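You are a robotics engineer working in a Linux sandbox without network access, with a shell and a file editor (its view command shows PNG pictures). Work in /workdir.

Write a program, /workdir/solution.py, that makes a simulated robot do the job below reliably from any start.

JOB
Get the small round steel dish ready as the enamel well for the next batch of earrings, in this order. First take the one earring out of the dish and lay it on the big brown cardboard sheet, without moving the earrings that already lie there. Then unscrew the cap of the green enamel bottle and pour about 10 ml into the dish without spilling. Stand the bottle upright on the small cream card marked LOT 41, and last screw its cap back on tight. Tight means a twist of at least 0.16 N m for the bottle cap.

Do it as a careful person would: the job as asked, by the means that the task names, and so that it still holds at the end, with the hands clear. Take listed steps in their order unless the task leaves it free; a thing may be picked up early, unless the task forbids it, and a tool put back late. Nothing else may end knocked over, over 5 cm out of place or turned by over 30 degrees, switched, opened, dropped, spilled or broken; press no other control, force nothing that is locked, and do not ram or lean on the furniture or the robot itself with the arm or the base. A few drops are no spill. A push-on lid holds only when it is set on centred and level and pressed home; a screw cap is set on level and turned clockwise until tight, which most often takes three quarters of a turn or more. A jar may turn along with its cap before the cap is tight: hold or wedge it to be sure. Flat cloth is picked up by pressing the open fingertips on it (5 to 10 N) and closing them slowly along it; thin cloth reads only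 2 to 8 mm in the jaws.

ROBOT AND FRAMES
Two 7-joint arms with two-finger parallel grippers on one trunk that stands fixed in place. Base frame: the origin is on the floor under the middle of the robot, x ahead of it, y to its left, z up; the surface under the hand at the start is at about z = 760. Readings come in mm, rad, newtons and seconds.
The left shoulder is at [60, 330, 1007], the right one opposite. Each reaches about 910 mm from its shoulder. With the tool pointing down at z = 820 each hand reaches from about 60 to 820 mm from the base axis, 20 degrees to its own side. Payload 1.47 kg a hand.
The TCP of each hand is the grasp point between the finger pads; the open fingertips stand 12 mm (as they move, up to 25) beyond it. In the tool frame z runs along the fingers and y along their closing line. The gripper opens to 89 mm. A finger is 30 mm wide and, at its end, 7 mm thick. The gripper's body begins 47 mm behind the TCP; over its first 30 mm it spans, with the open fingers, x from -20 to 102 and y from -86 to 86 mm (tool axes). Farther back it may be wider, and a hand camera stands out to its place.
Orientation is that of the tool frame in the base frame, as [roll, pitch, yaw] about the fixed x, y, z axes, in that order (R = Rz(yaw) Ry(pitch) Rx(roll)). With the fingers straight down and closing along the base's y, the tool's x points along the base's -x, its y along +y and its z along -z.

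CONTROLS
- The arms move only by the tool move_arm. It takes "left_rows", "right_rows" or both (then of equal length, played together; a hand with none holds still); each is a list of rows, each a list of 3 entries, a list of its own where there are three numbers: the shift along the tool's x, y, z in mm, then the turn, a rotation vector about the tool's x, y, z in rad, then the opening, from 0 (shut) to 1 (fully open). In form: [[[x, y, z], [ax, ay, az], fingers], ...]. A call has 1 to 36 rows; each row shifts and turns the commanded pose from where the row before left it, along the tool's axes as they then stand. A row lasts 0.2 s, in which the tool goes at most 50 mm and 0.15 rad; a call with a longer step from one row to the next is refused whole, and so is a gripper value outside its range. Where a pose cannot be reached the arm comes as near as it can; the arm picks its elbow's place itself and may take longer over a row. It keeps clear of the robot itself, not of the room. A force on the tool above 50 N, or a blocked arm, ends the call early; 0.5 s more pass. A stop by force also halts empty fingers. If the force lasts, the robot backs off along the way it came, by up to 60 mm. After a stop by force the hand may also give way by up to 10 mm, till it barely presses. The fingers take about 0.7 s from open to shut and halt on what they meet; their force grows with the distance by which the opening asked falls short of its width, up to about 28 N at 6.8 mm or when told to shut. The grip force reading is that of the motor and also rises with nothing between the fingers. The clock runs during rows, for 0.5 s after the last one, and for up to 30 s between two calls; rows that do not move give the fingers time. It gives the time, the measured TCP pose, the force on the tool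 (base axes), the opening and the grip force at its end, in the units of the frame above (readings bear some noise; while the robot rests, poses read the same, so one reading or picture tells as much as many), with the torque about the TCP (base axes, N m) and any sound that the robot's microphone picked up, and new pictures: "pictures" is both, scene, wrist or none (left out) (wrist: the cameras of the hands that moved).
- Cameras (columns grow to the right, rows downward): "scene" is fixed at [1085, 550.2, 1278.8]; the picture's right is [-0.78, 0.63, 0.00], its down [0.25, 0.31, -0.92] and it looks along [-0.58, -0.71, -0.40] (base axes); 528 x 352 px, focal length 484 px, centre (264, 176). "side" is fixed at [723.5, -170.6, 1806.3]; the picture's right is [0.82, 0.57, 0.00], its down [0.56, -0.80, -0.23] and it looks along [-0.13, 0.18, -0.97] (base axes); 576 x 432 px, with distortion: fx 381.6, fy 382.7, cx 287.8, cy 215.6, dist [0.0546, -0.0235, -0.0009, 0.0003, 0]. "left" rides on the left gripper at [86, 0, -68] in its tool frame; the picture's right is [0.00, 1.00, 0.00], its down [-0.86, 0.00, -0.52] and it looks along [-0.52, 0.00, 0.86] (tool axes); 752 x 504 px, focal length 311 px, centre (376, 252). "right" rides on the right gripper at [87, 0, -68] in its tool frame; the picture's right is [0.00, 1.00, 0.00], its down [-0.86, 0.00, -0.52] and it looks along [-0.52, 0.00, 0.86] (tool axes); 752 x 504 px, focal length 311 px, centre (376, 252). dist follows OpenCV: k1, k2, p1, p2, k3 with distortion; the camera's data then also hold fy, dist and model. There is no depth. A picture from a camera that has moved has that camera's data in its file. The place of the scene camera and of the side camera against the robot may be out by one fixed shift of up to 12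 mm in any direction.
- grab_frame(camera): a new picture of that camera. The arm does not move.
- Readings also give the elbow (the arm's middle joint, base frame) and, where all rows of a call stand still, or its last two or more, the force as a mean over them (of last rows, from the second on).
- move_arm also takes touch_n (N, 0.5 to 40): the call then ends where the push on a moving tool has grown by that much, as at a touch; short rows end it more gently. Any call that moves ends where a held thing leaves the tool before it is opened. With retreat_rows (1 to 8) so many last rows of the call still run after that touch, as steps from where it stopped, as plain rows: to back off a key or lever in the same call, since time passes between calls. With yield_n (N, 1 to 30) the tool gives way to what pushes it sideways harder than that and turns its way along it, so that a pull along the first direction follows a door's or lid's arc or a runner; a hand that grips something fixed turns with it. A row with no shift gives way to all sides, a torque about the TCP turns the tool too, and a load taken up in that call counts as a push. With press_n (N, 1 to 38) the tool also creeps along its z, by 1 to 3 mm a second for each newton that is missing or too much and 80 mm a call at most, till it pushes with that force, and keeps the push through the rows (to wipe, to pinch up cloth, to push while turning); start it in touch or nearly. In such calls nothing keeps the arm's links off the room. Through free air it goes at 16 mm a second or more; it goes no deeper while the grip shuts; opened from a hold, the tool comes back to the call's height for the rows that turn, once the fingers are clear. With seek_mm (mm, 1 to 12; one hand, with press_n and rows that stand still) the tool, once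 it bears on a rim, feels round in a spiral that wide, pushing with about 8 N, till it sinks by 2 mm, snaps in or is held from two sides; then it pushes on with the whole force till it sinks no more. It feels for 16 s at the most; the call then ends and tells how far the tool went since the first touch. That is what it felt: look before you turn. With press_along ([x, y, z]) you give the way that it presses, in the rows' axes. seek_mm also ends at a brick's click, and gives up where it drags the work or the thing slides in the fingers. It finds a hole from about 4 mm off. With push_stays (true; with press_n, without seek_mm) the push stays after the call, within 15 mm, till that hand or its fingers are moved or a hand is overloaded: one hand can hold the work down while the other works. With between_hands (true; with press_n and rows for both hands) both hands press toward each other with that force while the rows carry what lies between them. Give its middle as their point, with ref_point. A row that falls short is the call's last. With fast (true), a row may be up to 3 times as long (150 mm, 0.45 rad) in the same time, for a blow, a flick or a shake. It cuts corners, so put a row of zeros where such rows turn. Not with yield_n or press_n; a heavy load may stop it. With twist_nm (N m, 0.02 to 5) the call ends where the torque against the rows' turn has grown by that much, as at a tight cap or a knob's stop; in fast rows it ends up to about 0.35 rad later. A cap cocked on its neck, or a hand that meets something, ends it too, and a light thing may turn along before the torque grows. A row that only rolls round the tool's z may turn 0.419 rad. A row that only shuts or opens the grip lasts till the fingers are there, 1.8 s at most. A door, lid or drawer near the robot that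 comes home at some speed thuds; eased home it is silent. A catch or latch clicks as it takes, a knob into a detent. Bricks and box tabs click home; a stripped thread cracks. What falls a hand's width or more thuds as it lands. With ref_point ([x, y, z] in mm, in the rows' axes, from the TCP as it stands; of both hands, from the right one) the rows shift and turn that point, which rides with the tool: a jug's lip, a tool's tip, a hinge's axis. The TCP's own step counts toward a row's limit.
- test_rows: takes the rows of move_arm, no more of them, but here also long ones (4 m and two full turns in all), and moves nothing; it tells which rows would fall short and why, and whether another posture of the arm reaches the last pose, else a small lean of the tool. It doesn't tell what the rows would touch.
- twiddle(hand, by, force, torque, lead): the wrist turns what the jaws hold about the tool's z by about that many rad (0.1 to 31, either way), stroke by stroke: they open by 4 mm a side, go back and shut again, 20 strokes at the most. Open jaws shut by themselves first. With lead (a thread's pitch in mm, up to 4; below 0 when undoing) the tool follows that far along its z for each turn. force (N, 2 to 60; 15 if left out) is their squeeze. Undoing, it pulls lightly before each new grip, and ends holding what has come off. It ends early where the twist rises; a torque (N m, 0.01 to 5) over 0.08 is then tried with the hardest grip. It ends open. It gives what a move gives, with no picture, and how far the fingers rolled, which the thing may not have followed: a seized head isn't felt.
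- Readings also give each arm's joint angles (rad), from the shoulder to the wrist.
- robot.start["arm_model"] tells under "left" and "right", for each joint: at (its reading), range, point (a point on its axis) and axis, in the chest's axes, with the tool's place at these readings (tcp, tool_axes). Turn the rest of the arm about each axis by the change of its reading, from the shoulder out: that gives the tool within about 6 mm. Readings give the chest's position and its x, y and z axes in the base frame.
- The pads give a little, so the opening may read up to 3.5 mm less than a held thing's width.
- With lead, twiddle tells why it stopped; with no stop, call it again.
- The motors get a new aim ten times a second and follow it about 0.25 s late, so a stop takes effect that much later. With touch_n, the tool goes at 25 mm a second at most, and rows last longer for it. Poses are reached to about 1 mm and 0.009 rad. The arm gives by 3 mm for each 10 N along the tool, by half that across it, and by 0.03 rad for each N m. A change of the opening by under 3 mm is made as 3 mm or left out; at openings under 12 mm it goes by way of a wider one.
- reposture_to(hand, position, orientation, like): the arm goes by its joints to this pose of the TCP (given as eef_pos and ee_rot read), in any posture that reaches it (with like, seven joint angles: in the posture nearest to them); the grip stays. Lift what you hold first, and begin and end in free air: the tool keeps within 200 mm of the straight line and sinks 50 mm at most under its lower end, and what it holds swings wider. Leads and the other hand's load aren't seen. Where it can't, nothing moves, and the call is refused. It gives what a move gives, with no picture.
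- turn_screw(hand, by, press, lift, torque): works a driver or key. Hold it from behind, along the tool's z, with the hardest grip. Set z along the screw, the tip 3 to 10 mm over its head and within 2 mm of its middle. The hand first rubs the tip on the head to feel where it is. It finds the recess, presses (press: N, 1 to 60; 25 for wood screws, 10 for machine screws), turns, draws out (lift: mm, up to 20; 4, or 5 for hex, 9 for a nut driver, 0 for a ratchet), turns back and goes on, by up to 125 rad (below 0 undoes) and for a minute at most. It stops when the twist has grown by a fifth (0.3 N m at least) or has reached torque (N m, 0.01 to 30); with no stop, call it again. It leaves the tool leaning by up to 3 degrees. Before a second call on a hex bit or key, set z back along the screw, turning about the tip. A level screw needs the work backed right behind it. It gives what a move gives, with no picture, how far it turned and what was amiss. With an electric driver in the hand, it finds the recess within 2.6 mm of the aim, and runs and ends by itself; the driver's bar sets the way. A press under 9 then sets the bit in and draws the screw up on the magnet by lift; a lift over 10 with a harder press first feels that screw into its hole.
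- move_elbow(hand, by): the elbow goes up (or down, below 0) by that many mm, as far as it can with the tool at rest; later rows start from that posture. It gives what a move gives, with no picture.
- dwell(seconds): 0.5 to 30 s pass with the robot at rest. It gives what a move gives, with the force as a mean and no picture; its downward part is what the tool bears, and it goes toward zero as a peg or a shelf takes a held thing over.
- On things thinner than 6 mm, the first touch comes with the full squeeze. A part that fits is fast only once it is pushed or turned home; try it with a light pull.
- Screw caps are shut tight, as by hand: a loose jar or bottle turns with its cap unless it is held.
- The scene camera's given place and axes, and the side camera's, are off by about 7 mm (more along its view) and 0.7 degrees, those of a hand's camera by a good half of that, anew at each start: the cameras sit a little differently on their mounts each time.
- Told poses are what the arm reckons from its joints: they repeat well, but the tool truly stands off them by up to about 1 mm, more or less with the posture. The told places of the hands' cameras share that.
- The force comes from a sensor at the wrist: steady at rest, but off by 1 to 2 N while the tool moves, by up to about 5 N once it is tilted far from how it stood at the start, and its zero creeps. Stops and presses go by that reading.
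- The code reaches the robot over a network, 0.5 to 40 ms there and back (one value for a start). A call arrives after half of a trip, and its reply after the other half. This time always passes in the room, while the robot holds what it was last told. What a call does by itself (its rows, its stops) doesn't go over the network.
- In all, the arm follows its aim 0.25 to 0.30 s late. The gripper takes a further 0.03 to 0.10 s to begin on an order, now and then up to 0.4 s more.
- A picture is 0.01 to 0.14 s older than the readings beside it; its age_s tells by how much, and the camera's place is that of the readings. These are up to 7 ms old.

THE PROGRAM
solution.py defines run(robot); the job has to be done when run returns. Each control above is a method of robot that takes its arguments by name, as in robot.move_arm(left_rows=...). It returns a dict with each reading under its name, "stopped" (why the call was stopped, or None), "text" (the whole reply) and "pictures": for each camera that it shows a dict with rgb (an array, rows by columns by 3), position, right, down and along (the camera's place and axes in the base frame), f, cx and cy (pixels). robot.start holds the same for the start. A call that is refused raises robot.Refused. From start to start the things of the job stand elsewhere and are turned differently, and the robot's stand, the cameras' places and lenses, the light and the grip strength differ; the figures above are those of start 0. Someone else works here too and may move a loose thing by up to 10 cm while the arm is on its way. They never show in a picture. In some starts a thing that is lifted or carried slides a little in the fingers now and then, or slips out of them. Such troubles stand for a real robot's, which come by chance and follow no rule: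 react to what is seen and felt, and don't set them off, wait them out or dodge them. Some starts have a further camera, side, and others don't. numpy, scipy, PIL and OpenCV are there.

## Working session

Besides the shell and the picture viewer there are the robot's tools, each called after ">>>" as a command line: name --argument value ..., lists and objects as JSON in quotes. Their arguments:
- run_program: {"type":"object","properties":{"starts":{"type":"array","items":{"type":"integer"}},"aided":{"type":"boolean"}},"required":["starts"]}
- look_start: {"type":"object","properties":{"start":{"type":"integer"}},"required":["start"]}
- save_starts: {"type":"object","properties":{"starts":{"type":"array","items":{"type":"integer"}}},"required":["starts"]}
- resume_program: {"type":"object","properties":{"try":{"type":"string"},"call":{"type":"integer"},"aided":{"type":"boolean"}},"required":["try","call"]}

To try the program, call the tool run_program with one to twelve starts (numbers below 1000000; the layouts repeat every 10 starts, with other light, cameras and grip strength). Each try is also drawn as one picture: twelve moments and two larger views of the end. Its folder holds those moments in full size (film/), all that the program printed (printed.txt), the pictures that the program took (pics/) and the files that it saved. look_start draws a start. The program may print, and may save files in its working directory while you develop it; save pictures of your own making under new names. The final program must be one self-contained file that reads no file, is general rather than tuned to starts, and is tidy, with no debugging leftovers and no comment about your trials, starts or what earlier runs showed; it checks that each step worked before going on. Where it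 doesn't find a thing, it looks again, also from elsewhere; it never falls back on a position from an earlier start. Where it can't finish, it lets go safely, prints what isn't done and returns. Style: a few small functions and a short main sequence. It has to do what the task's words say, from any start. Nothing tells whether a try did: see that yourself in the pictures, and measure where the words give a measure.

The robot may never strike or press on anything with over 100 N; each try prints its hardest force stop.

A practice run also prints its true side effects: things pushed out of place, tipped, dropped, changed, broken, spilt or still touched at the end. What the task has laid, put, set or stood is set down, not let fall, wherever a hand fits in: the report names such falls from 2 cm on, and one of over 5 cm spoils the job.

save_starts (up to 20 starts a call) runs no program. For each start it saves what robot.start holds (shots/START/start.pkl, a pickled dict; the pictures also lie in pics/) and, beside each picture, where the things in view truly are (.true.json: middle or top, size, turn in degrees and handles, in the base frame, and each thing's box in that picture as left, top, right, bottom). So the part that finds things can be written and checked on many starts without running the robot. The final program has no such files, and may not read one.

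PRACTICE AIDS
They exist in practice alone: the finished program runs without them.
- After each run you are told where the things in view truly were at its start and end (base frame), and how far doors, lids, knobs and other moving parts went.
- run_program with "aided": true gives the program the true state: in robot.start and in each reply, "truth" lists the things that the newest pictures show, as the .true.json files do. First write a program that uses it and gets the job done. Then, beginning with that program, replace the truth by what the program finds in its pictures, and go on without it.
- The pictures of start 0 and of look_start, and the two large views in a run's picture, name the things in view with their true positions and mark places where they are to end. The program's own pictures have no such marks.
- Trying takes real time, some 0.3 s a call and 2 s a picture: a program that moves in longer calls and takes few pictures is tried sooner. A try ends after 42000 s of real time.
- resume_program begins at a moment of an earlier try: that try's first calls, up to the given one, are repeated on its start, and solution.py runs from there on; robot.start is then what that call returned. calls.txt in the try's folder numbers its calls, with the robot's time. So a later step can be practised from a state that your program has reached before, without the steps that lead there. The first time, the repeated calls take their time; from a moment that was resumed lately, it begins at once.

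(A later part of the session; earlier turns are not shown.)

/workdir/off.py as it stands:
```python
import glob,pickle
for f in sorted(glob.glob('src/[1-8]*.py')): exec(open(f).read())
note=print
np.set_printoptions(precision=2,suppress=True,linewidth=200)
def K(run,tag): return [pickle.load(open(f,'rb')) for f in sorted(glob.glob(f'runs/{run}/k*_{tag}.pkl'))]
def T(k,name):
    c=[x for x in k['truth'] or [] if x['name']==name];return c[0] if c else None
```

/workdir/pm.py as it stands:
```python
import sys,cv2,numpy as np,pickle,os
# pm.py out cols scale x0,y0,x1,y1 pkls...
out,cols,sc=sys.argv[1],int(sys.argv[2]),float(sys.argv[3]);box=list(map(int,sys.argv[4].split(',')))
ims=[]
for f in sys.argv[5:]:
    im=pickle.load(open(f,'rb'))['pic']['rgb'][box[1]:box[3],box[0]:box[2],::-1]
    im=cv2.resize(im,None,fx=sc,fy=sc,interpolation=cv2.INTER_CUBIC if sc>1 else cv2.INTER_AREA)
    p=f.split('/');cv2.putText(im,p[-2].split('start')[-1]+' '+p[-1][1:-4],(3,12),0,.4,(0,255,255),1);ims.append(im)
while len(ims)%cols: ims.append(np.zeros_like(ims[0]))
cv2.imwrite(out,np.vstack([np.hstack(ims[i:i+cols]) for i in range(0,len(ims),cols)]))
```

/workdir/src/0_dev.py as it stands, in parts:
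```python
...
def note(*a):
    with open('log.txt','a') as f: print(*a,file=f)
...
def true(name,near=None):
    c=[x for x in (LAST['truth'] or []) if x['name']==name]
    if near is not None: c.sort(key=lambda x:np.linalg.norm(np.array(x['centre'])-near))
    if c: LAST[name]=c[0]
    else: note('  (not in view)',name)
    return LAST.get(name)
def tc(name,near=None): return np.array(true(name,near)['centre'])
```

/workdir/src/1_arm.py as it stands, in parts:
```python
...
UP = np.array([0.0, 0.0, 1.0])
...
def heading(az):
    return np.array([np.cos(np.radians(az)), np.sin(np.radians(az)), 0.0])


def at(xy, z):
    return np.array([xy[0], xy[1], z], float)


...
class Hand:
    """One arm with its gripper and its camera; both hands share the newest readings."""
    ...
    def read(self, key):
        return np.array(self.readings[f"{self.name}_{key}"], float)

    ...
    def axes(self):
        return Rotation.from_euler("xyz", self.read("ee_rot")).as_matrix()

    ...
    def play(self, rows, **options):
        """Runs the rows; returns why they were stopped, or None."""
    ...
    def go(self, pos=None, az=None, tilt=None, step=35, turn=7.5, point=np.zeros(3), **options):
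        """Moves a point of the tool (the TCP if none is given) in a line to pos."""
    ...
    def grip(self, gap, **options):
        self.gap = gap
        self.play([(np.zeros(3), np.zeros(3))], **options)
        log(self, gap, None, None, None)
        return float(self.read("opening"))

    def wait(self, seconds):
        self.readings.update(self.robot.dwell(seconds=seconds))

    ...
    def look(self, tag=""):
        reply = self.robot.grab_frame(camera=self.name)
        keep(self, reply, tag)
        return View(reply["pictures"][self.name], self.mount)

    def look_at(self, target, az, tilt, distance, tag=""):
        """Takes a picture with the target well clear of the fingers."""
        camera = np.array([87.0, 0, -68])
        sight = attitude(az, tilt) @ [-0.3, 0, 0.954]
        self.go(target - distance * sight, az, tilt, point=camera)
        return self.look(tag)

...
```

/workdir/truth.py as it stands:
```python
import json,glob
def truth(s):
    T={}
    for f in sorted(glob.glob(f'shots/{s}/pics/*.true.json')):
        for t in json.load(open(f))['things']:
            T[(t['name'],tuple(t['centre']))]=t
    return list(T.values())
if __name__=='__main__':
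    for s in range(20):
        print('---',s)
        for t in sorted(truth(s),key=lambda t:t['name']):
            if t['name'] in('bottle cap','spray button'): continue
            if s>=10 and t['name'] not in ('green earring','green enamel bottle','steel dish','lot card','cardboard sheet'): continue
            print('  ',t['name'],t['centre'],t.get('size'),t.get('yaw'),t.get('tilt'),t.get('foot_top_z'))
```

View /workdir/v/a.png

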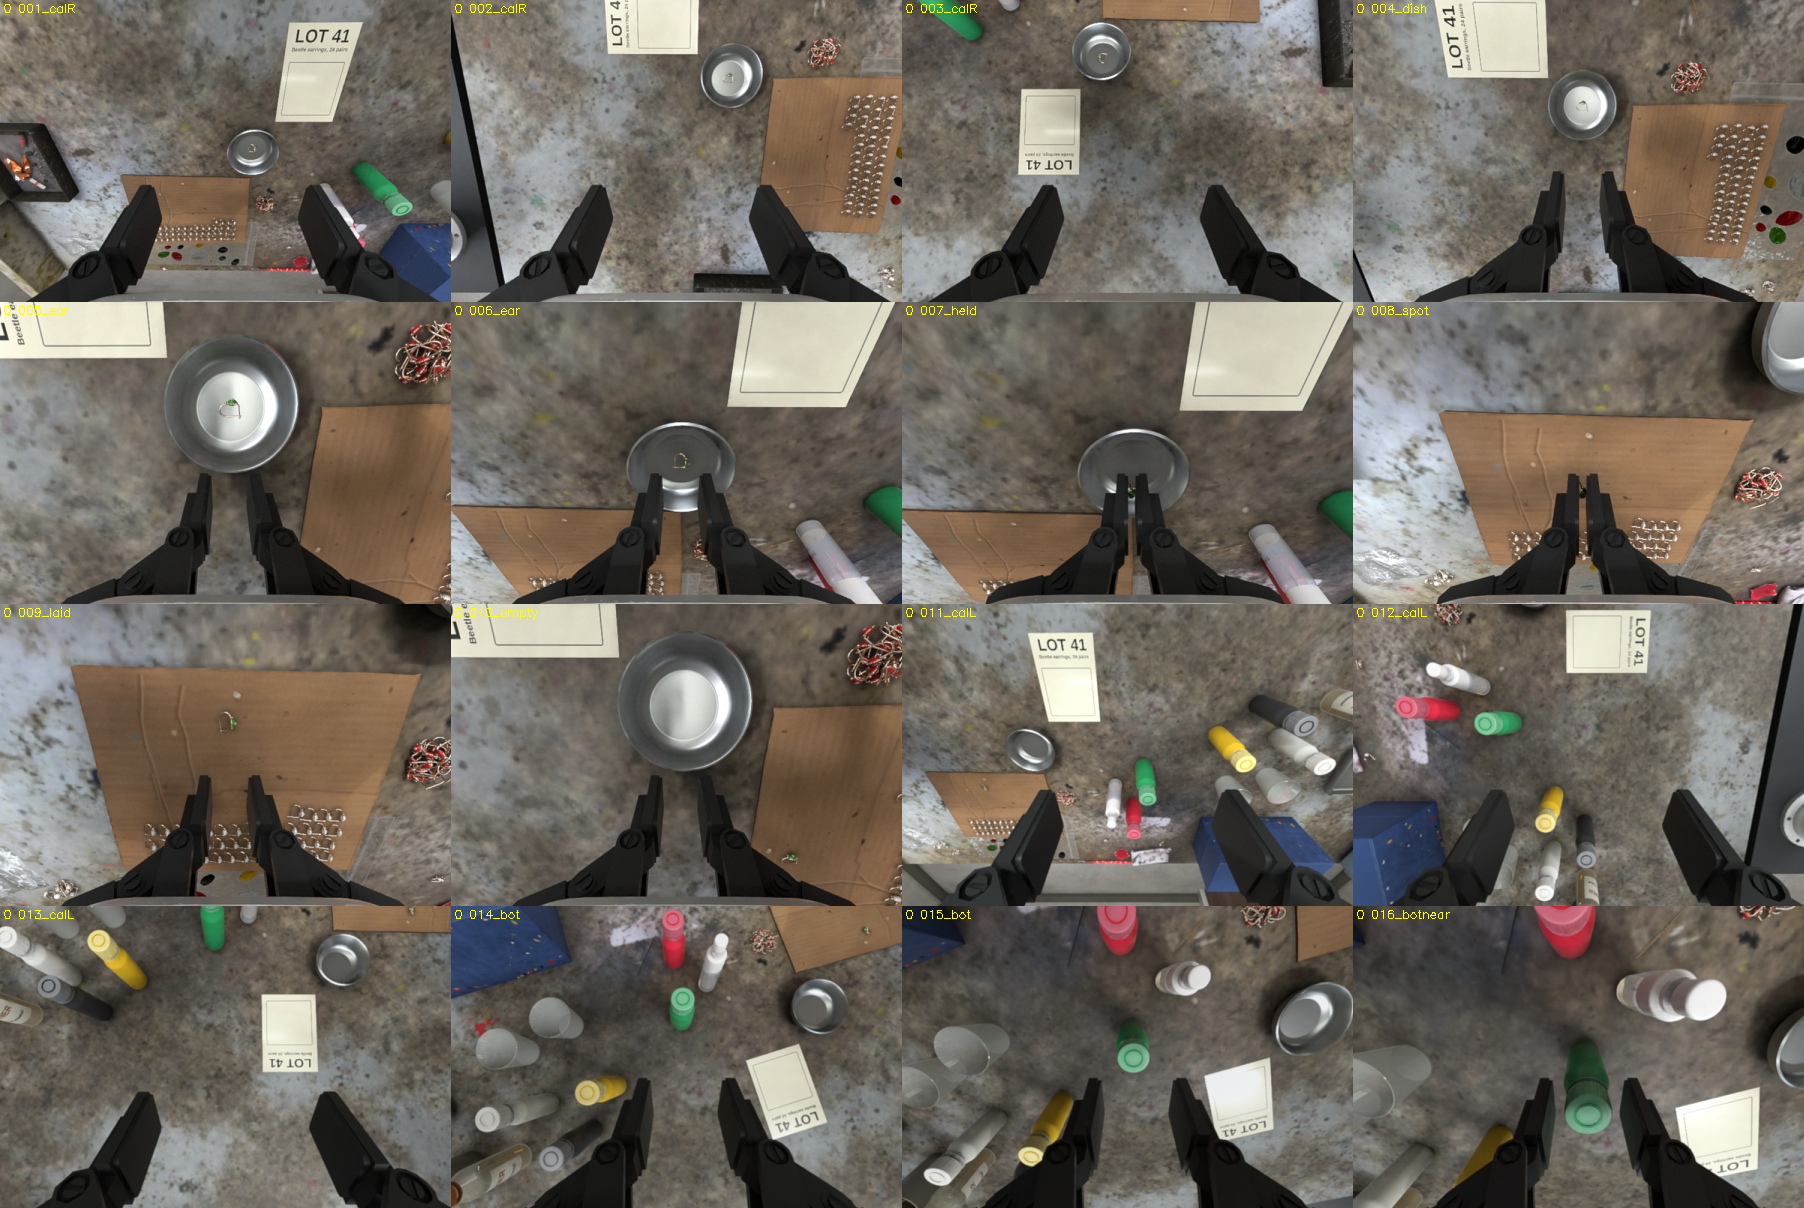

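```bash
cd /workdir; python - <<'E'
from truth import truth
for s in range(10):
    T={t['name']:t for t in truth(s)}
    print(s,[ (n[:5],T[n]['centre'][:2],T[n]['yaw']) for n in('steel dish','lot card','green enamel bottle') if n in T])
E
cat > e10.py <<'E'
STILL=(np.zeros(3),np.zeros(3))
def roll(h,deg,per=20,sink=0,**o):
    n=int(np.ceil(abs(deg)/per))
    s=h.play([(np.array([0,0,sink/n]),np.array([0,0,np.radians(deg)/n]))]*n,**o)
    note('   roll',deg,'pos',h.pos,'az',np.round(h.angles,1),'F',h.read('wrist_force'),'M',h.read('moment'),'t',h.readings['clock'],s)
    return s
def run(robot):
    rd=dict(robot.start);rd.update(robot.dwell(seconds=.5));L,R=Hand(robot,'left',rd),Hand(robot,'right',rd)
    L.gap=R.gap=0
    R.look('open');b=tc('green enamel bottle');card=np.array([480,20,761.])
    foot=R.axes.T@(b+[0,0,-46]-R.pos)
    L.go([450,220,950])
    az=70
    R.go(at(card,810),az,84,point=foot,step=25);R.look('overcard')
    R.go(at(card,766),point=foot,step=20);R.go(at(card,750),point=foot,step=1.5,touch_n=2)
    R.grip(50);R.look('stood');b=tc('green enamel bottle');note('stood',true('green enamel bottle'))
    R.grip(0);R.look('regrip');b=tc('green enamel bottle');note('regrip',true('green enamel bottle'))
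    L.go(at(b,930),az+360+38,0);L.look('overneck');R.look('overneck')
    L.go(at(b,885));L.look('overneck');R.look('overneck');note('cap',true('bottle cap',L.pos),L.pos)
    L.go(at(b+[1.5,1,0],878));L.go(at(b+[1.5,1,0],860),step=1.5,touch_n=2);R.look('touch');note('cap',true('bottle cap',L.pos),L.pos)
    s=L.play([STILL]*3,press_n=4,seek_mm=4);note('seek',s,rd['text'][:1500],L.pos);R.look('seek');note('cap',true('bottle cap',L.pos),L.pos)
    for i in range(9):
        s=roll(L,76,per=10,press_n=3,twist_nm=.25)
        R.look('turn');note('cap',true('bottle cap',L.pos),true('green enamel bottle'))
        if s: break
        L.grip(36);roll(L,-76);L.grip(0)
    note(rd['text'])
    L.grip(40);L.go(L.pos+60*UP);R.grip(70);R.go(R.pos-70*heading(az));R.look('end')
E
cat src/1_arm.py src/0_dev.py e10.py > solution.py; tail -3 runs/009_start0/calls.txt
```

```text
0 [('steel', [590.0, -60.0], 90.0), ('lot c', [480.0, 20.0], 90.0), ('green', [639.0, 145.0], -72.0)]
1 [('steel', [640.0, -60.0], 90.0), ('lot c', [532.0, 69.0], -114.0), ('green', [718.0, 210.0], 7.0)]
2 [('steel', [590.0, -60.0], 90.0), ('lot c', [483.0, -7.0], 8.0), ('green', [802.0, 65.0], -55.0)]
3 [('steel', [640.0, -110.0], 90.0), ('lot c', [530.0, -30.0], 90.0), ('green', [875.0, 190.0], -125.0)]
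4 [('steel', [590.0, -110.0], 90.0), ('lot c', [471.0, 1.0], 84.0), ('green', [828.0, 103.0], -35.0)]
5 [('steel', [590.0, -110.0], 90.0), ('lot c', [471.0, 8.0], -178.0), ('green', [887.0, 88.0], 13.0)]
6 [('steel', [590.0, -60.0], 90.0), ('lot c', [488.0, -102.0], 0.0), ('green', [818.0, 239.0], -128.0)]
7 [('steel', [640.0, -60.0], 90.0), ('lot c', [542.0, 58.0], -104.0), ('green', [542.0, 141.0], -92.0)]
8 [('steel', [590.0, -60.0], 90.0), ('lot c', [480.0, 20.0], 90.0), ('green', [587.0, 220.0], 35.0)]
9 [('steel', [590.0, -10.0], 90.0), ('lot c', [511.0, 104.0], 76.0), ('green', [677.0, 252.0], 153.0)]
83 119.7 s grab_frame
84 121.1 s move_arm
85 121.1 s grab_frame
```

>>> resume_program --try "009_start0" --call 84 --aided true

```text
start 0: the program ran to its end; ended at 162 s after 44 calls; force stops 0; side effects: none; picture: runs/011_start0/film.png
truly, at the start (base frame, mm): green earring middle [590.0, -61.0, 769.0], turned 90.0 degrees; cardboard sheet middle [758.0, -184.0, 762.0], turned 90.0 degrees; green enamel bottle middle [639.0, 145.0, 806.0], turned -72.0 degrees; steel dish middle [590.0, -60.0, 774.0], turned 90.0 degrees; lot card middle [480.0, 20.0, 760.0], turned 90.0 degrees; bottle cap middle [515.0, 330.0, 852.0], turned 90.0 degrees; bottle cap middle [570.0, 275.0, 852.0], turned 90.0 degrees; bottle cap middle [639.0, 145.0, 848.0], turned -72.0 degrees; black enamel bottle middle [515.0, 330.0, 808.0], turned 90.0 degrees; yellow enamel bottle middle [570.0, 275.0, 808.0], turned 90.0 degrees; bottle cap middle [575.0, 385.0, 852.0], turned 90.0 degrees; bottle cap middle [510.0, 450.0, 864.0], turned -90.0 degrees; spray button middle [685.0, 86.0, 861.0], slid to -0.0 (shut 0.0, open 5.0); white enamel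 bottle middle [575.0, 385.0, 808.0], turned 90.0 degrees; hardener bottle middle [510.0, 450.0, 814.0], turned -90.0 degrees; thinner spray bottle middle [685.0, 86.0, 805.0], turned 30.0 degrees
truly, at the end (base frame, mm): cardboard sheet middle [758.0, -184.0, 762.0], turned 90.0 degrees; green enamel bottle middle [481.0, 19.0, 807.0], turned -93.0 degrees; steel dish middle [591.0, -59.0, 774.0], turned 90.0 degrees; lot card middle [480.0, 20.0, 760.0], turned 90.0 degrees; bottle cap middle [481.0, 19.0, 849.0], turned -55.0 degrees; spray button middle [685.0, 86.0, 861.0], slid to -0.0 (shut 0.0, open 5.0); thinner spray bottle middle [685.0, 86.0, 805.0], turned 30.0 degrees; red earring middle [713.0, -25.0, 772.0], turned -55.0 degrees; red earring middle [713.0, -35.0, 762.0], turned -101.0 degrees; red earring middle [712.0, -23.0, 762.0], turned 94.0 degrees; red earring middle [712.0, -34.0, 768.0], turned -22.0 degrees; red earring middle [715.0, -26.0, 769.0], turned -87.0 degrees; red earring middle [717.0, -12.0, 765.0], turned 136.0 degrees; red earring middle [716.0, -27.0, 764.0], turned -7.0 degrees; red earring middle [722.0, -35.0, 766.0], turned -50.0 degrees; red earring middle [726.0, -39.0, 771.0], turned 82.0 degrees
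truly, parts that move: spray button slides from 0 (shut) to 5 (open) mm: -0 at the start, -0 to -0 on the way, -0 at the end
```

```bash
cd /workdir; cut -c1-420 runs/011_start0/log.txt; python pm.py v/a.png 5 0.75 150,0,600,330 runs/011_start0/k*.pkl
```

```text
  l go [450.0, 220.0, 950.0, 449.9, 0.3] err [-0.1, 1.1, -0.4] 0.5 F [0.4, 0.0, -0.2] q [0.79, -0.22, -0.49, 2.3, -0.12, 1.04, 1.94] t 123.1 
  r go [480.0, 20.0, 810.0, 70.0, 84.0] err [0.8, 0.0, -1.2] 0.7 F [0.3, 0.3, -0.4] q [0.69, 0.4, -0.31, 2.44, 2.29, 1.33, -2.82] t 125.3 
  r go [480.0, 20.0, 766.0, 69.6, 83.6] err [1.0, -0.4, 0.3] 0.5 F [-0.2, 0.3, -0.5] q [0.7, 0.55, -0.32, 2.4, 2.33, 1.44, -2.88] t 126.5 
  r go [480.0, 20.0, 750.0, 69.7, 84.0] err [0.5, -0.6, 10.5] 0.3 F [0.0, 0.4, -0.1] q [0.69, 0.57, -0.32, 2.4, 2.34, 1.45, -2.89] t 128.2 STOP  the force on the tool changed by as much 
  r grip 50 -> 50.1 0.0 t 129.2
stood {'name': 'green enamel bottle', 'centre': [481.0, 19.0, 807.0], 'size': [33.0, 33.0, 92.0], 'yaw': -93.0, 'tilt': 0, 'foot_top_z': [761.0, 853.0]}
  r grip 0 -> 32.0 28.4 t 130.2
regrip {'name': 'green enamel bottle', 'centre': [481.0, 19.0, 807.0], 'size': [33.0, 33.0, 92.0], 'yaw': -93.0, 'tilt': 0, 'foot_top_z': [761.0, 853.0]}
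  l go [481.0, 19.0, 930.0, 468.0, 0.0] err [0.0, -0.2, -0.3] 0.1 F [0.2, 0.3, -0.1] q [0.91, 0.22, -0.29, 1.89, 0.07, 1.04, 2.47] t 132.1 
  l go [481.0, 19.0, 885.0, 468.0, 0.1] err [-0.6, -0.1, -0.3] 0.0 F [0.0, 0.2, -0.1] q [0.9, 0.28, -0.28, 1.95, 0.09, 0.93, 2.46] t 133.1 
cap {'name': 'bottle cap', 'centre': [480.0, 19.0, 866.0], 'size': [27.0, 27.0, 15.0], 'yaw': -149.0, 'tilt': 1, 'foot_top_z': [858.0, 873.0]} [480.4  18.9 884.7]
  l go [482.5, 20.0, 878.0, 468.0, 0.1] err [0.4, -0.1, 1.0] 0.0 F [0.1, 0.3, 1.5] q [0.89, 0.29, -0.28, 1.95, 0.1, 0.92, 2.45] t 133.9 
  l go [482.5, 20.0, 860.0, 468.0, 0.1] err [0.3, -0.1, 19.1] 0.1 F [0.6, 0.4, 0.9] q [0.89, 0.29, -0.28, 1.95, 0.1, 0.92, 2.45] t 134.9 STOP  the force on the tool changed by as much 
cap {'name': 'bottle cap', 'centre': [483.0, 20.0, 860.0], 'size': [27.0, 27.0, 15.0], 'yaw': -149.0, 'tilt': 0, 'foot_top_z': [853.0, 868.0]} [482.8  19.9 879.1]
seek stopped in row 3 (left hand): it sank and bears again, or is held from two sides; the commanded pose is now the measured one clock: 139.8
left_eef_pos: [480.4, 20.0, 870.5]
left_ee_rot: [-3.142, 0.003, 1.885]
left_wrist_force: [0.4, -0.3, 0.3]
left_mean force: [-0.21, 0.44, 3.15]
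left_moment: [0.0, 0.01, 0.0]
left_opening: 26.0
left_finger_force: 28.5
left_joint angles: [0.892, 0.29, -0.276, 1.976, 0.103, 0.885, 2.449]
left_elbow: [153.9, 236.2, 1273.1]
right_eef_pos: [477.8, 9.8, 811.0]
right_ee_rot: [3.119, -1.466, 1.237]
right_wrist_force: [-0.2, 0.3, -0.2]
right_mean force: [-0.06, 0.28, -0.01]
right_moment: [-0.01, -0.04, 0.01]
right_opening: 32.0
right_finger_force: 28.2
right_joint angles: [0.689, 0.572, -0.318, 2.398, 2.335, 1.452, -2.885]
right_elbow: [225.1, -214.9, 1226.0]
left joints allow a turn about the tool's z of: [5.76, -0.698]
the left tool went since the first touch: [-2.8, 0.2, -8.4]
chest position: [-0.2, -0.0, 1007.0]
chest axes: [[1.0, 0.0, 0.0], [0.0, 1.0, 0.0001], [0.0, -0.0001, 1.0]]
stopped in row 3 (left hand): it sank and bears again, or is held from two sides; the commanded pose is now the measured one [480.4  20.  870.5]
cap {'name': 'bottle cap', 'centre': [480.0, 20.0, 852.0], 'size': [27.0, 27.0, 15.0], 'yaw': -149.0, 'tilt': 0, 'foot_top_z': [844.0, 859.0]} [480.4  20.  870.5]
   roll 76 pos [480.3  19.7 869.5] az [392.   0.] F [-0.4  0.6  2.9] M [-0.04  0.01  0.01] t 142.0 None
cap {'name': 'bottle cap', 'centre': [480.0, 19.0, 851.0], 'size': [27.0, 27.0, 15.0], 'yaw': 135.0, 'tilt': 0, 'foot_top_z': [843.0, 858.0]} {'name': 'green enamel bottle', 'centre': [480.0, 19.0, 807.0], 'size': [33.0, 33.0, 92.0], 'yaw': -93.0, 'tilt': 0, 'foot_top_z': [761.0, 853.0]}
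  l grip 36 -> 36.4 0.0 t 143.0
   roll -76 pos [480.4  19.4 868.2] az [ 4.682e+02 -1.000e-01] F [-0.1  0.1  0.3] M [-0.02 -0.03 -0.01] t 144.3 None
  l grip 0 -> 26.0 27.7 t 145.3
   roll 76 pos [480.2  19.4 867.8] az [392.1   0. ] F [-0.5  0.9  2.6] M [-0.02  0.    0.01] t 147.5 None
cap {'name': 'bottle cap', 'centre': [480.0, 19.0, 850.0], 'size': [27.0, 27.0, 15.0], 'yaw': 59.0, 'tilt': 0, 'foot_top_z': [842.0, 857.0]} {'name': 'green enamel bottle', 'centre': [480.0, 19.0, 807.0], 'size': [33.0, 33.0, 92.0], 'yaw': -93.0, 'tilt': 0, 'foot_top_z': [761.0, 853.0]}
  l grip 36 -> 36.4 0.0 t 148.5
   roll -76 pos [481.  20. 867.] az [ 4.682e+02 -2.000e-01] F [0.2 0.4 0. ] M [-0.07  0.02 -0.01] t 149.8 None
  l grip 0 -> 26.0 27.8 t 150.8
   roll 76 pos [480.3  19.4 866.1] az [ 3.916e+02 -1.000e-01] F [-1.2  0.4  2.7] M [-0.08  0.    0.02] t 153.0 None
cap {'name': 'bottle cap', 'centre': [481.0, 19.0, 849.0], 'size': [27.0, 27.0, 15.0], 'yaw': -18.0, 'tilt': 0, 'foot_top_z': [842.0, 857.0]} {'name': 'green enamel bottle', 'centre': [480.0, 19.0, 807.0], 'size': [33.0, 33.0, 92.0], 'yaw': -93.0, 'tilt': 0, 'foot_top_z': [761.0, 853.0]}
  l grip 36 -> 36.4 0.0 t 154.0
   roll -76 pos [480.7  19.9 864.8] az [ 4.684e+02 -4.000e-01] F [-0.2 -0.2  0.2] M [ 0.04 -0.03  0.  ] t 155.3 None
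  l grip 0 -> 26.4 28.1 t 156.3
   roll 76 pos [480.6  19.5 864.6] az [ 4.314e+02 -4.000e-01] F [-0.5  0.4  0.9] M [ 0.03  0.03 -0.29] t 157.9 stopped in row 5 (left hand): the torque grew by the amount asked; the commanded pose is now the measured one
cap {'name': 'bottle cap', 'centre': [481.0, 20.0, 849.0], 'size': [27.0, 27.0, 15.0], 'yaw': -54.0, 'tilt': 0, 'foot_top_z': [841.0, 856.0]} {'name': 'green enamel bottle', 'centre': [480.0, 19.0, 807.0], 'size': [33.0, 33.0, 92.0], 'yaw': -93.0, 'tilt': 0, 'foot_top_z': [761.0, 853.0]}
clock: 157.9
left_eef_pos: [480.6, 19.5, 864.6]
left_ee_rot: [3.141, 0.007, 1.247]
left_wrist_force: [-0.5, 0.4, 0.9]
left_moment: [0.03, 0.03, -0.29]
left_opening: 26.4
left_finger_force: 28.3
left_joint angles: [0.738, 0.293, -0.112, 1.979, 0.051, 0.871, 1.845]
left_elbow: [163.9, 243.9, 1271.8]
right_eef_pos: [478.0, 9.9, 811.0]
right_ee_rot: [-3.138, -1.467, 1.213]
right_wrist_force: [0.6, 0.0, -0.2]
right_moment: [0.01, -0.01, 0.29]
right_opening: 32.0
right_finger_force: 28.0
right_joint angles: [0.689, 0.572, -0.316, 2.396, 2.334, 1.454, -2.883]
right_elbow: [225.1, -214.9, 1226.0]
left joints allow a turn about the tool's z of: [5.585, -1.222]
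chest position: [-0.2, 0.1, 1007.0]
chest axes: [[1.0, 0.0, 0.0], [0.0, 1.0, 0.0], [0.0, 0.0, 1.0]]
stopped in row 5 (left hand): the torque grew by the amount asked; the commanded pose is now the measured one
  l grip 40 -> 40.4 0.1 t 158.9
  l go [480.6, 19.5, 924.5, 431.9, -0.3] err [0.0, 0.4, -0.6] 0.1 F [0.6, 0.3, -0.1] q [0.74, 0.22, -0.11, 1.9, 0.04, 1.02, 1.86] t 159.8 
  r grip 70 -> 69.9 0.0 t 161.0
  r go [454.2, -56.2, 811.0, 69.1, 84.1] err [0.3, 0.2, 0.4] 0.1 F [-0.3, 0.3, -0.1] q [0.61, 0.52, -0.4, 2.54, 2.19, 1.56, -2.94] t 162.0 
```

View /workdir/v/a.png

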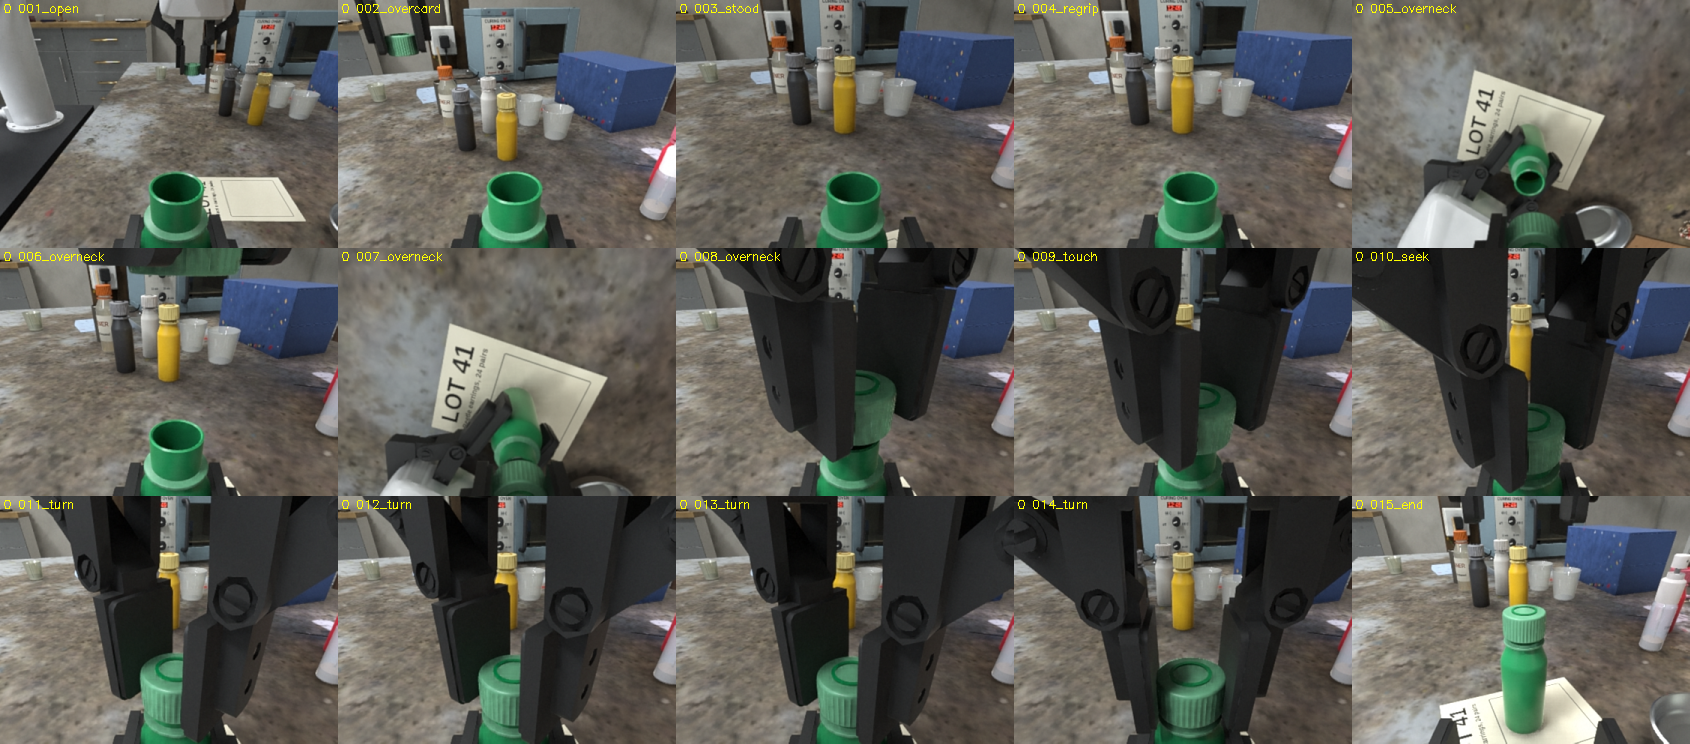

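```bash
cd /workdir
python pm.py v/a.png 4 1.6 240,60,510,300 runs/010_start0/k0{13,23,33,45,14,24,34,46}*.pkl; python pm.py v/b.png 6 1.1 240,40,510,300 runs/010_start0/k0{04,05,06,07,08,09,15,16,17,18,19,20,25,26,27,28,29,30,35,36,37,38,40,42}*.pkl
```

```text
(no output)
```

View /workdir/v/a.png

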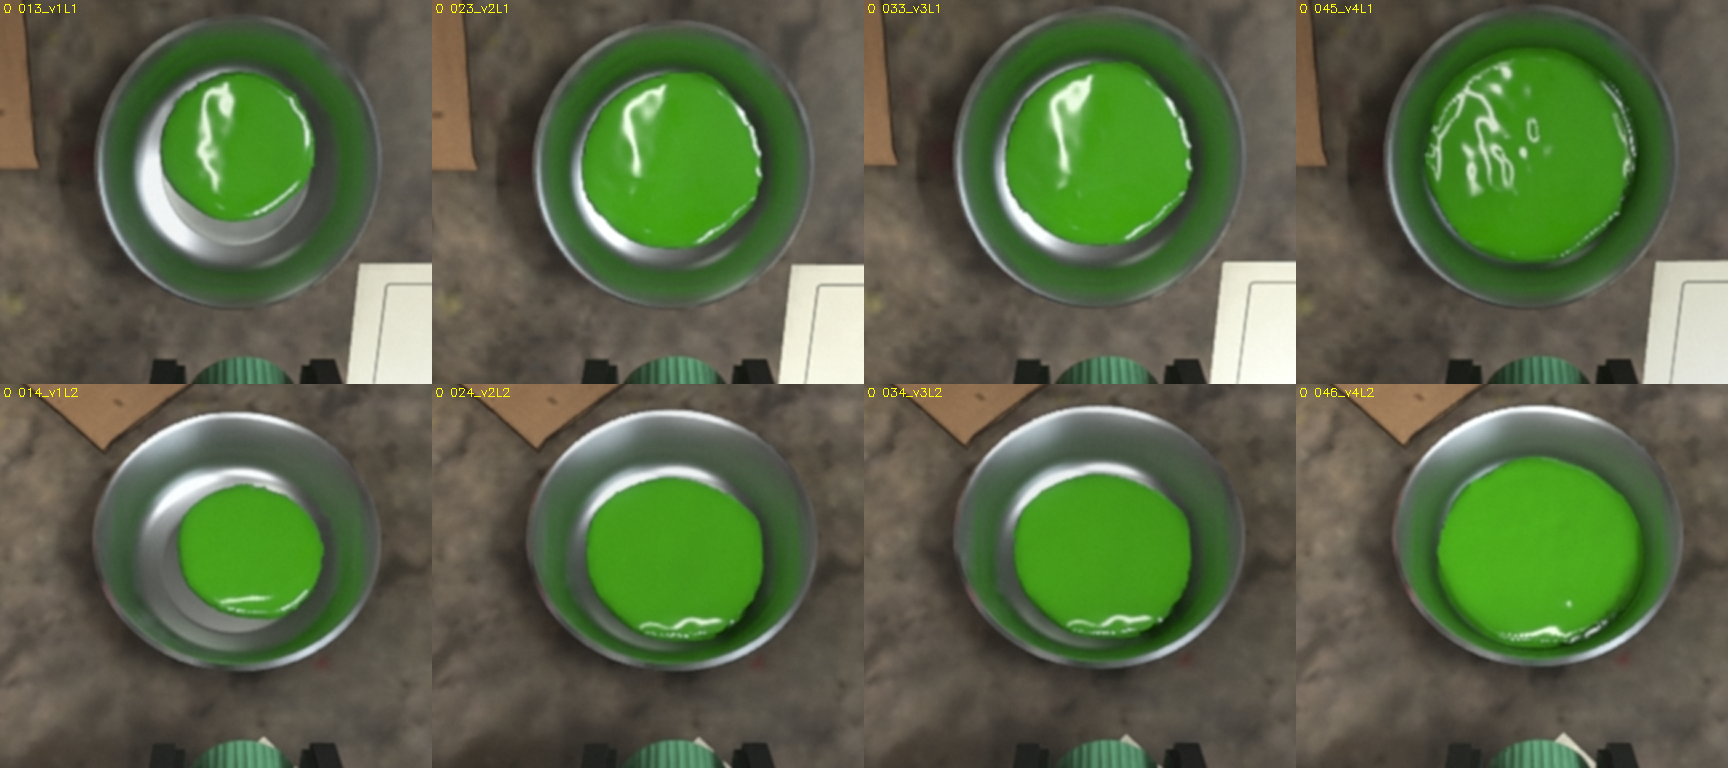

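View /workdir/v/b.png

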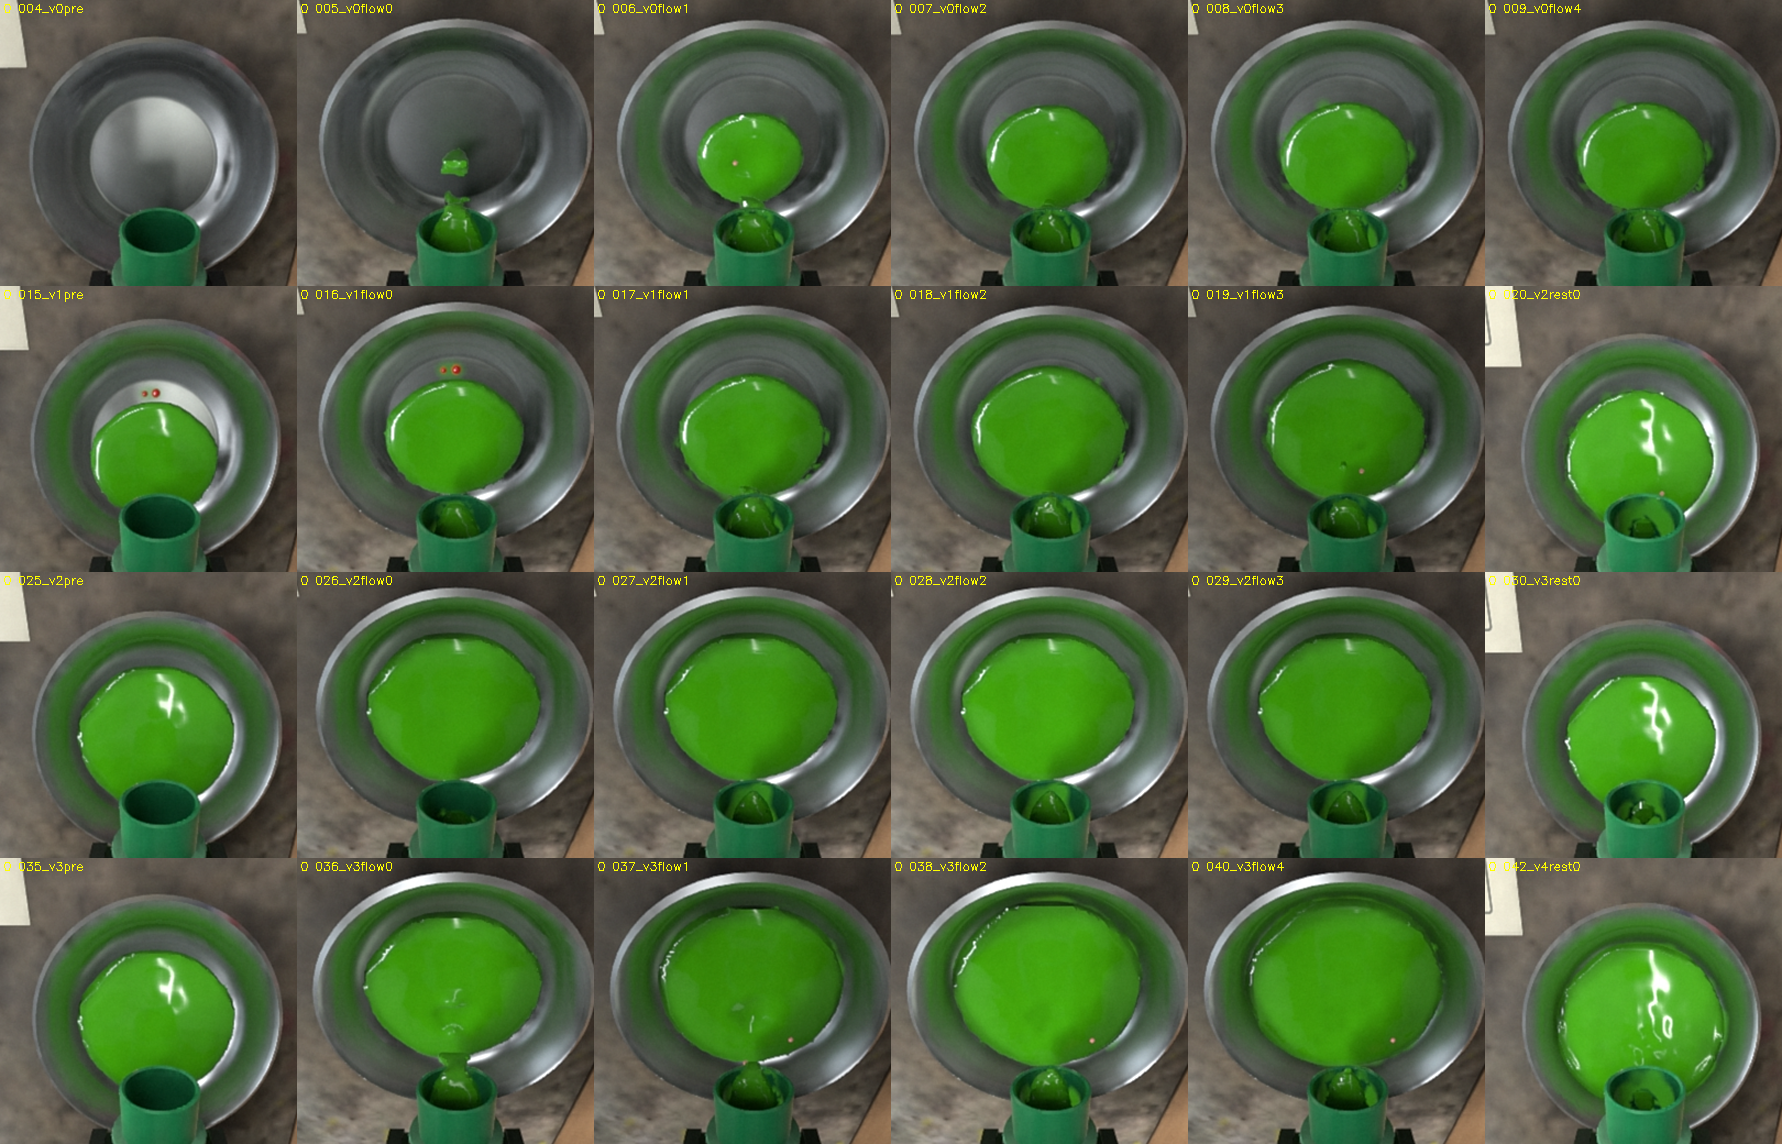

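```bash
cd /workdir; cat > e11.py <<'E'
def run(robot):
    rd=dict(robot.start);rd.update(robot.dwell(seconds=.5));L,R=Hand(robot,'left',rd),Hand(robot,'right',rd)
    L.gap=R.gap=0
    R.look('open');b=tc('green enamel bottle');dish=np.array([480,-170.])
    lip=R.axes.T@(b+[0,10,46]-R.pos)
    def tip(th,turn=4):
        t=np.radians(np.clip(th,40,100));h=max(787+8+41/np.tan(t)+6/np.sin(t),803)
        R.go(at(dish,h),90,84-th,point=lip,turn=turn,step=20)
    tip(40,7);tip(80,7);tip(95,2)
    for i in range(5): R.wait(1)
    R.look('flow')
    tip(75,6);tip(40,7);R.look('after')
    R.go(at(dish+[0,-90],910),90,84,point=lip,step=20)
    L.look_at(at(dish,762),270,10,170,'L1');L.look_at(at(dish,762),315,45,170,'L2')
E
cat src/1_arm.py src/0_dev.py e11.py > solution.py
```

```text
(no output)
```

>>> resume_program --try "009_start0" --call 84 --aided true

```text
start 0: the program ran to its end; ended at 148 s after 19 calls; force stops 0; side effects: enamel green/cap tipped; spilled 8 ml or g; enamel green is still touched; enamel green/cap is still touched; something was spilt; picture: runs/012_start0/film.png
truly, at the start (base frame, mm): green earring middle [590.0, -61.0, 769.0], turned 90.0 degrees; cardboard sheet middle [758.0, -184.0, 762.0], turned 90.0 degrees; green enamel bottle middle [639.0, 145.0, 806.0], turned -72.0 degrees; steel dish middle [590.0, -60.0, 774.0], turned 90.0 degrees; lot card middle [480.0, 20.0, 760.0], turned 90.0 degrees; bottle cap middle [515.0, 330.0, 852.0], turned 90.0 degrees; bottle cap middle [570.0, 275.0, 852.0], turned 90.0 degrees; bottle cap middle [639.0, 145.0, 848.0], turned -72.0 degrees; black enamel bottle middle [515.0, 330.0, 808.0], turned 90.0 degrees; yellow enamel bottle middle [570.0,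 275.0, 808.0], turned 90.0 degrees; bottle cap middle [575.0, 385.0, 852.0], turned 90.0 degrees; bottle cap middle [510.0, 450.0, 864.0], turned -90.0 degrees; spray button middle [685.0, 86.0, 861.0], slid to -0.0 (shut 0.0, open 5.0); white enamel bottle middle [575.0, 385.0, 808.0], turned 90.0 degrees; hardener bottle middle [510.0, 450.0, 814.0], turned -90.0 degrees; thinner spray bottle middle [685.0, 86.0, 805.0], turned 30.0 degrees
truly, at the end (base frame, mm): green earring middle [691.0, -196.0, 765.0], turned 95.0 degrees; cardboard sheet middle [758.0, -184.0, 762.0], turned 90.0 degrees; green enamel bottle middle [480.0, -270.0, 864.0], turned -73.0 degrees; steel dish middle [591.0, -59.0, 774.0], turned 90.0 degrees; lot card middle [480.0, 20.0, 760.0], turned 90.0 degrees; bottle cap middle [425.0, -113.0, 790.0], turned 54.0 degrees; cigarette butt middle [575.0, -441.0, 767.0], turned -20.0 degrees; black ashtray middle [621.0, -453.0, 774.0], turned 89.0 degrees; twisted foil scrap middle [624.0, -463.0, 768.0], turned 90.0 degrees; twisted foil scrap middle [626.0, -483.0, 769.0], turned 90.0 degrees; cigarette butt middle [667.0, -465.0, 767.0], turned 36.0 degrees; twisted foil scrap middle [653.0, -484.0, 768.0], turned 90.0 degrees; red earring middle [713.0, -35.0, 762.0], turned -101.0 degrees; red earring middle [713.0, -25.0, 772.0], turned -55.0 degrees; red earring middle [712.0, -34.0, 768.0], turned -22.0 degrees; red earring middle [715.0, -26.0, 769.0], turned -87.0 degrees
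truly, parts that move: spray button slides from 0 (shut) to 5 (open) mm: -0 at the start, -0 to -0 on the way, -0 at the end
```

```bash
cd /workdir
cat runs/012_start0/log.txt | cut -c1-200; python pm.py v/a.png 2 1.6 160,20,590,330 runs/012_start0/k00[2-5]*.pkl; cat t4.py
```

```text
  r go [480.0, -170.0, 853.2, 90.0, 44.0] err [0.5, -0.5, -0.0] 0.2 F [-0.2, 0.2, -0.2] q [0.65, 0.26, -0.72, 2.32, 1.13, 1.1, -2.43] t 123.9 
  r go [480.0, -170.0, 808.3, 90.0, 4.0] err [-0.6, -0.2, 0.3] 0.4 F [0.4, -0.1, -0.3] q [1.1, 0.18, -0.85, 2.36, 0.34, 0.67, -1.57] t 125.7 
  r go [480.0, -170.0, 803.0, 90.0, -11.0] err [0.4, 0.1, -0.1] 0.4 F [0.1, 0.1, -0.4] q [1.25, 0.26, -0.92, 2.29, 0.04, 0.75, -1.25] t 127.8 
  r go [480.0, -170.0, 812.2, 90.0, 9.0] err [0.0, 0.3, 0.2] 0.3 F [0.0, 0.1, -0.4] q [1.01, 0.17, -0.79, 2.37, 0.45, 0.67, -1.71] t 136.8 
  r go [480.0, -170.0, 853.2, 90.0, 44.0] err [0.1, -0.5, -1.0] 0.3 F [-0.1, 0.1, -0.4] q [0.64, 0.25, -0.7, 2.32, 1.13, 1.08, -2.43] t 138.5 
  r go [480.0, -260.0, 910.0, 90.0, 84.0] err [-1.2, 0.1, 0.5] 0.5 F [0.1, 0.1, -0.7] q [0.09, 0.66, -0.6, 2.07, 1.31, 1.97, -2.79] t 140.3 
  l go [480.0, -192.1, 930.6, 270.0, 10.0] err [-0.6, -0.8, 1.9] 0.6 F [0.1, 0.0, 0.1] q [0.9, 0.52, -0.13, 1.72, 0.27, 0.78, -0.96] t 146.0 
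  l go [424.4, -114.4, 912.7, 315.0, 45.0] err [-0.0, 1.6, 0.5] 0.6 F [0.0, 0.9, 0.1] q [0.22, 0.74, 0.92, 2.32, 0.79, -0.79, -0.92] t 148.3 
exec(open('off.py').read())
run='010_start0'
ml,mr=pickle.load(open('m0.pkl','rb'))
def polar(view,c,z,rs,n=120,img=None):
    a=np.arange(n)*2*np.pi/n
    P=np.dstack([c[0]+np.outer(np.cos(a),rs),c[1]+np.outer(np.sin(a),rs),np.full((n,len(rs)),z)])
    return view.sample(P,img).astype(np.float32),a
def circ(pts):
    f=lambda p:np.hypot(*(pts-p[:2]).T)-p[2]
    return least_squares(f,[*pts.mean(0),30],loss='cauchy',f_scale=.25).x
def rim(view,c,z=787.):
    rs=np.arange(38,45,.1)
    for _ in range(2):
        im,a=polar(view,c,z,rs)
        g=np.linalg.norm(np.gradient(cv2.GaussianBlur(im,(0,0),sigmaX=2,sigmaY=.5),axis=1),axis=2)
        r=rs[g.argmax(1)];p=circ(c[:2]+np.c_[np.cos(a),np.sin(a)]*r[:,None]);c=p[:2]
    return p
def edge(view,c,z):
    rs=np.arange(10,38,.1);im,a=polar(view,c,z,rs)
    gr=im[...,1]-im[...,2]
    lev=np.median(gr[:,:40]);r=np.array([rs[np.nonzero(g>.62*lev)[0].max()] if (g>.62*lev).any() else 10 for g in gr])
    return c[:2]+np.c_[np.cos(a),np.sin(a)]*r[:,None]
c=np.array([591,-59.])
for i in range(0,5):
    vs=[View(K(run,f'v{i}{t}')[0]['pic'],ml) for t in('L1','L2')]
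    rims=[rim(v,c) for v in vs];print('v',i,'rims',*rims)
    for z in(765,767,769,771,773,775,777):
        if i==0:
            ps=[]
            for v,r in zip(vs,rims):
                rs=np.arange(21,28,.1);im,a=polar(v,r[:2],z,rs);g=np.linalg.norm(np.gradient(cv2.GaussianBlur(im,(0,0),sigmaX=2,sigmaY=.5),axis=1),axis=2)
                ps.append(circ(np.c_[np.cos(a),np.sin(a)]*rs[g.argmax(1)][:,None]))
        else: ps=[circ(edge(v,r[:2],z)-r[:2]) for v,r in zip(vs,rims)]
        print('  z',z,*ps,'diff',ps[0][:2]-ps[1][:2])
print([v.origin for v in vs])
```

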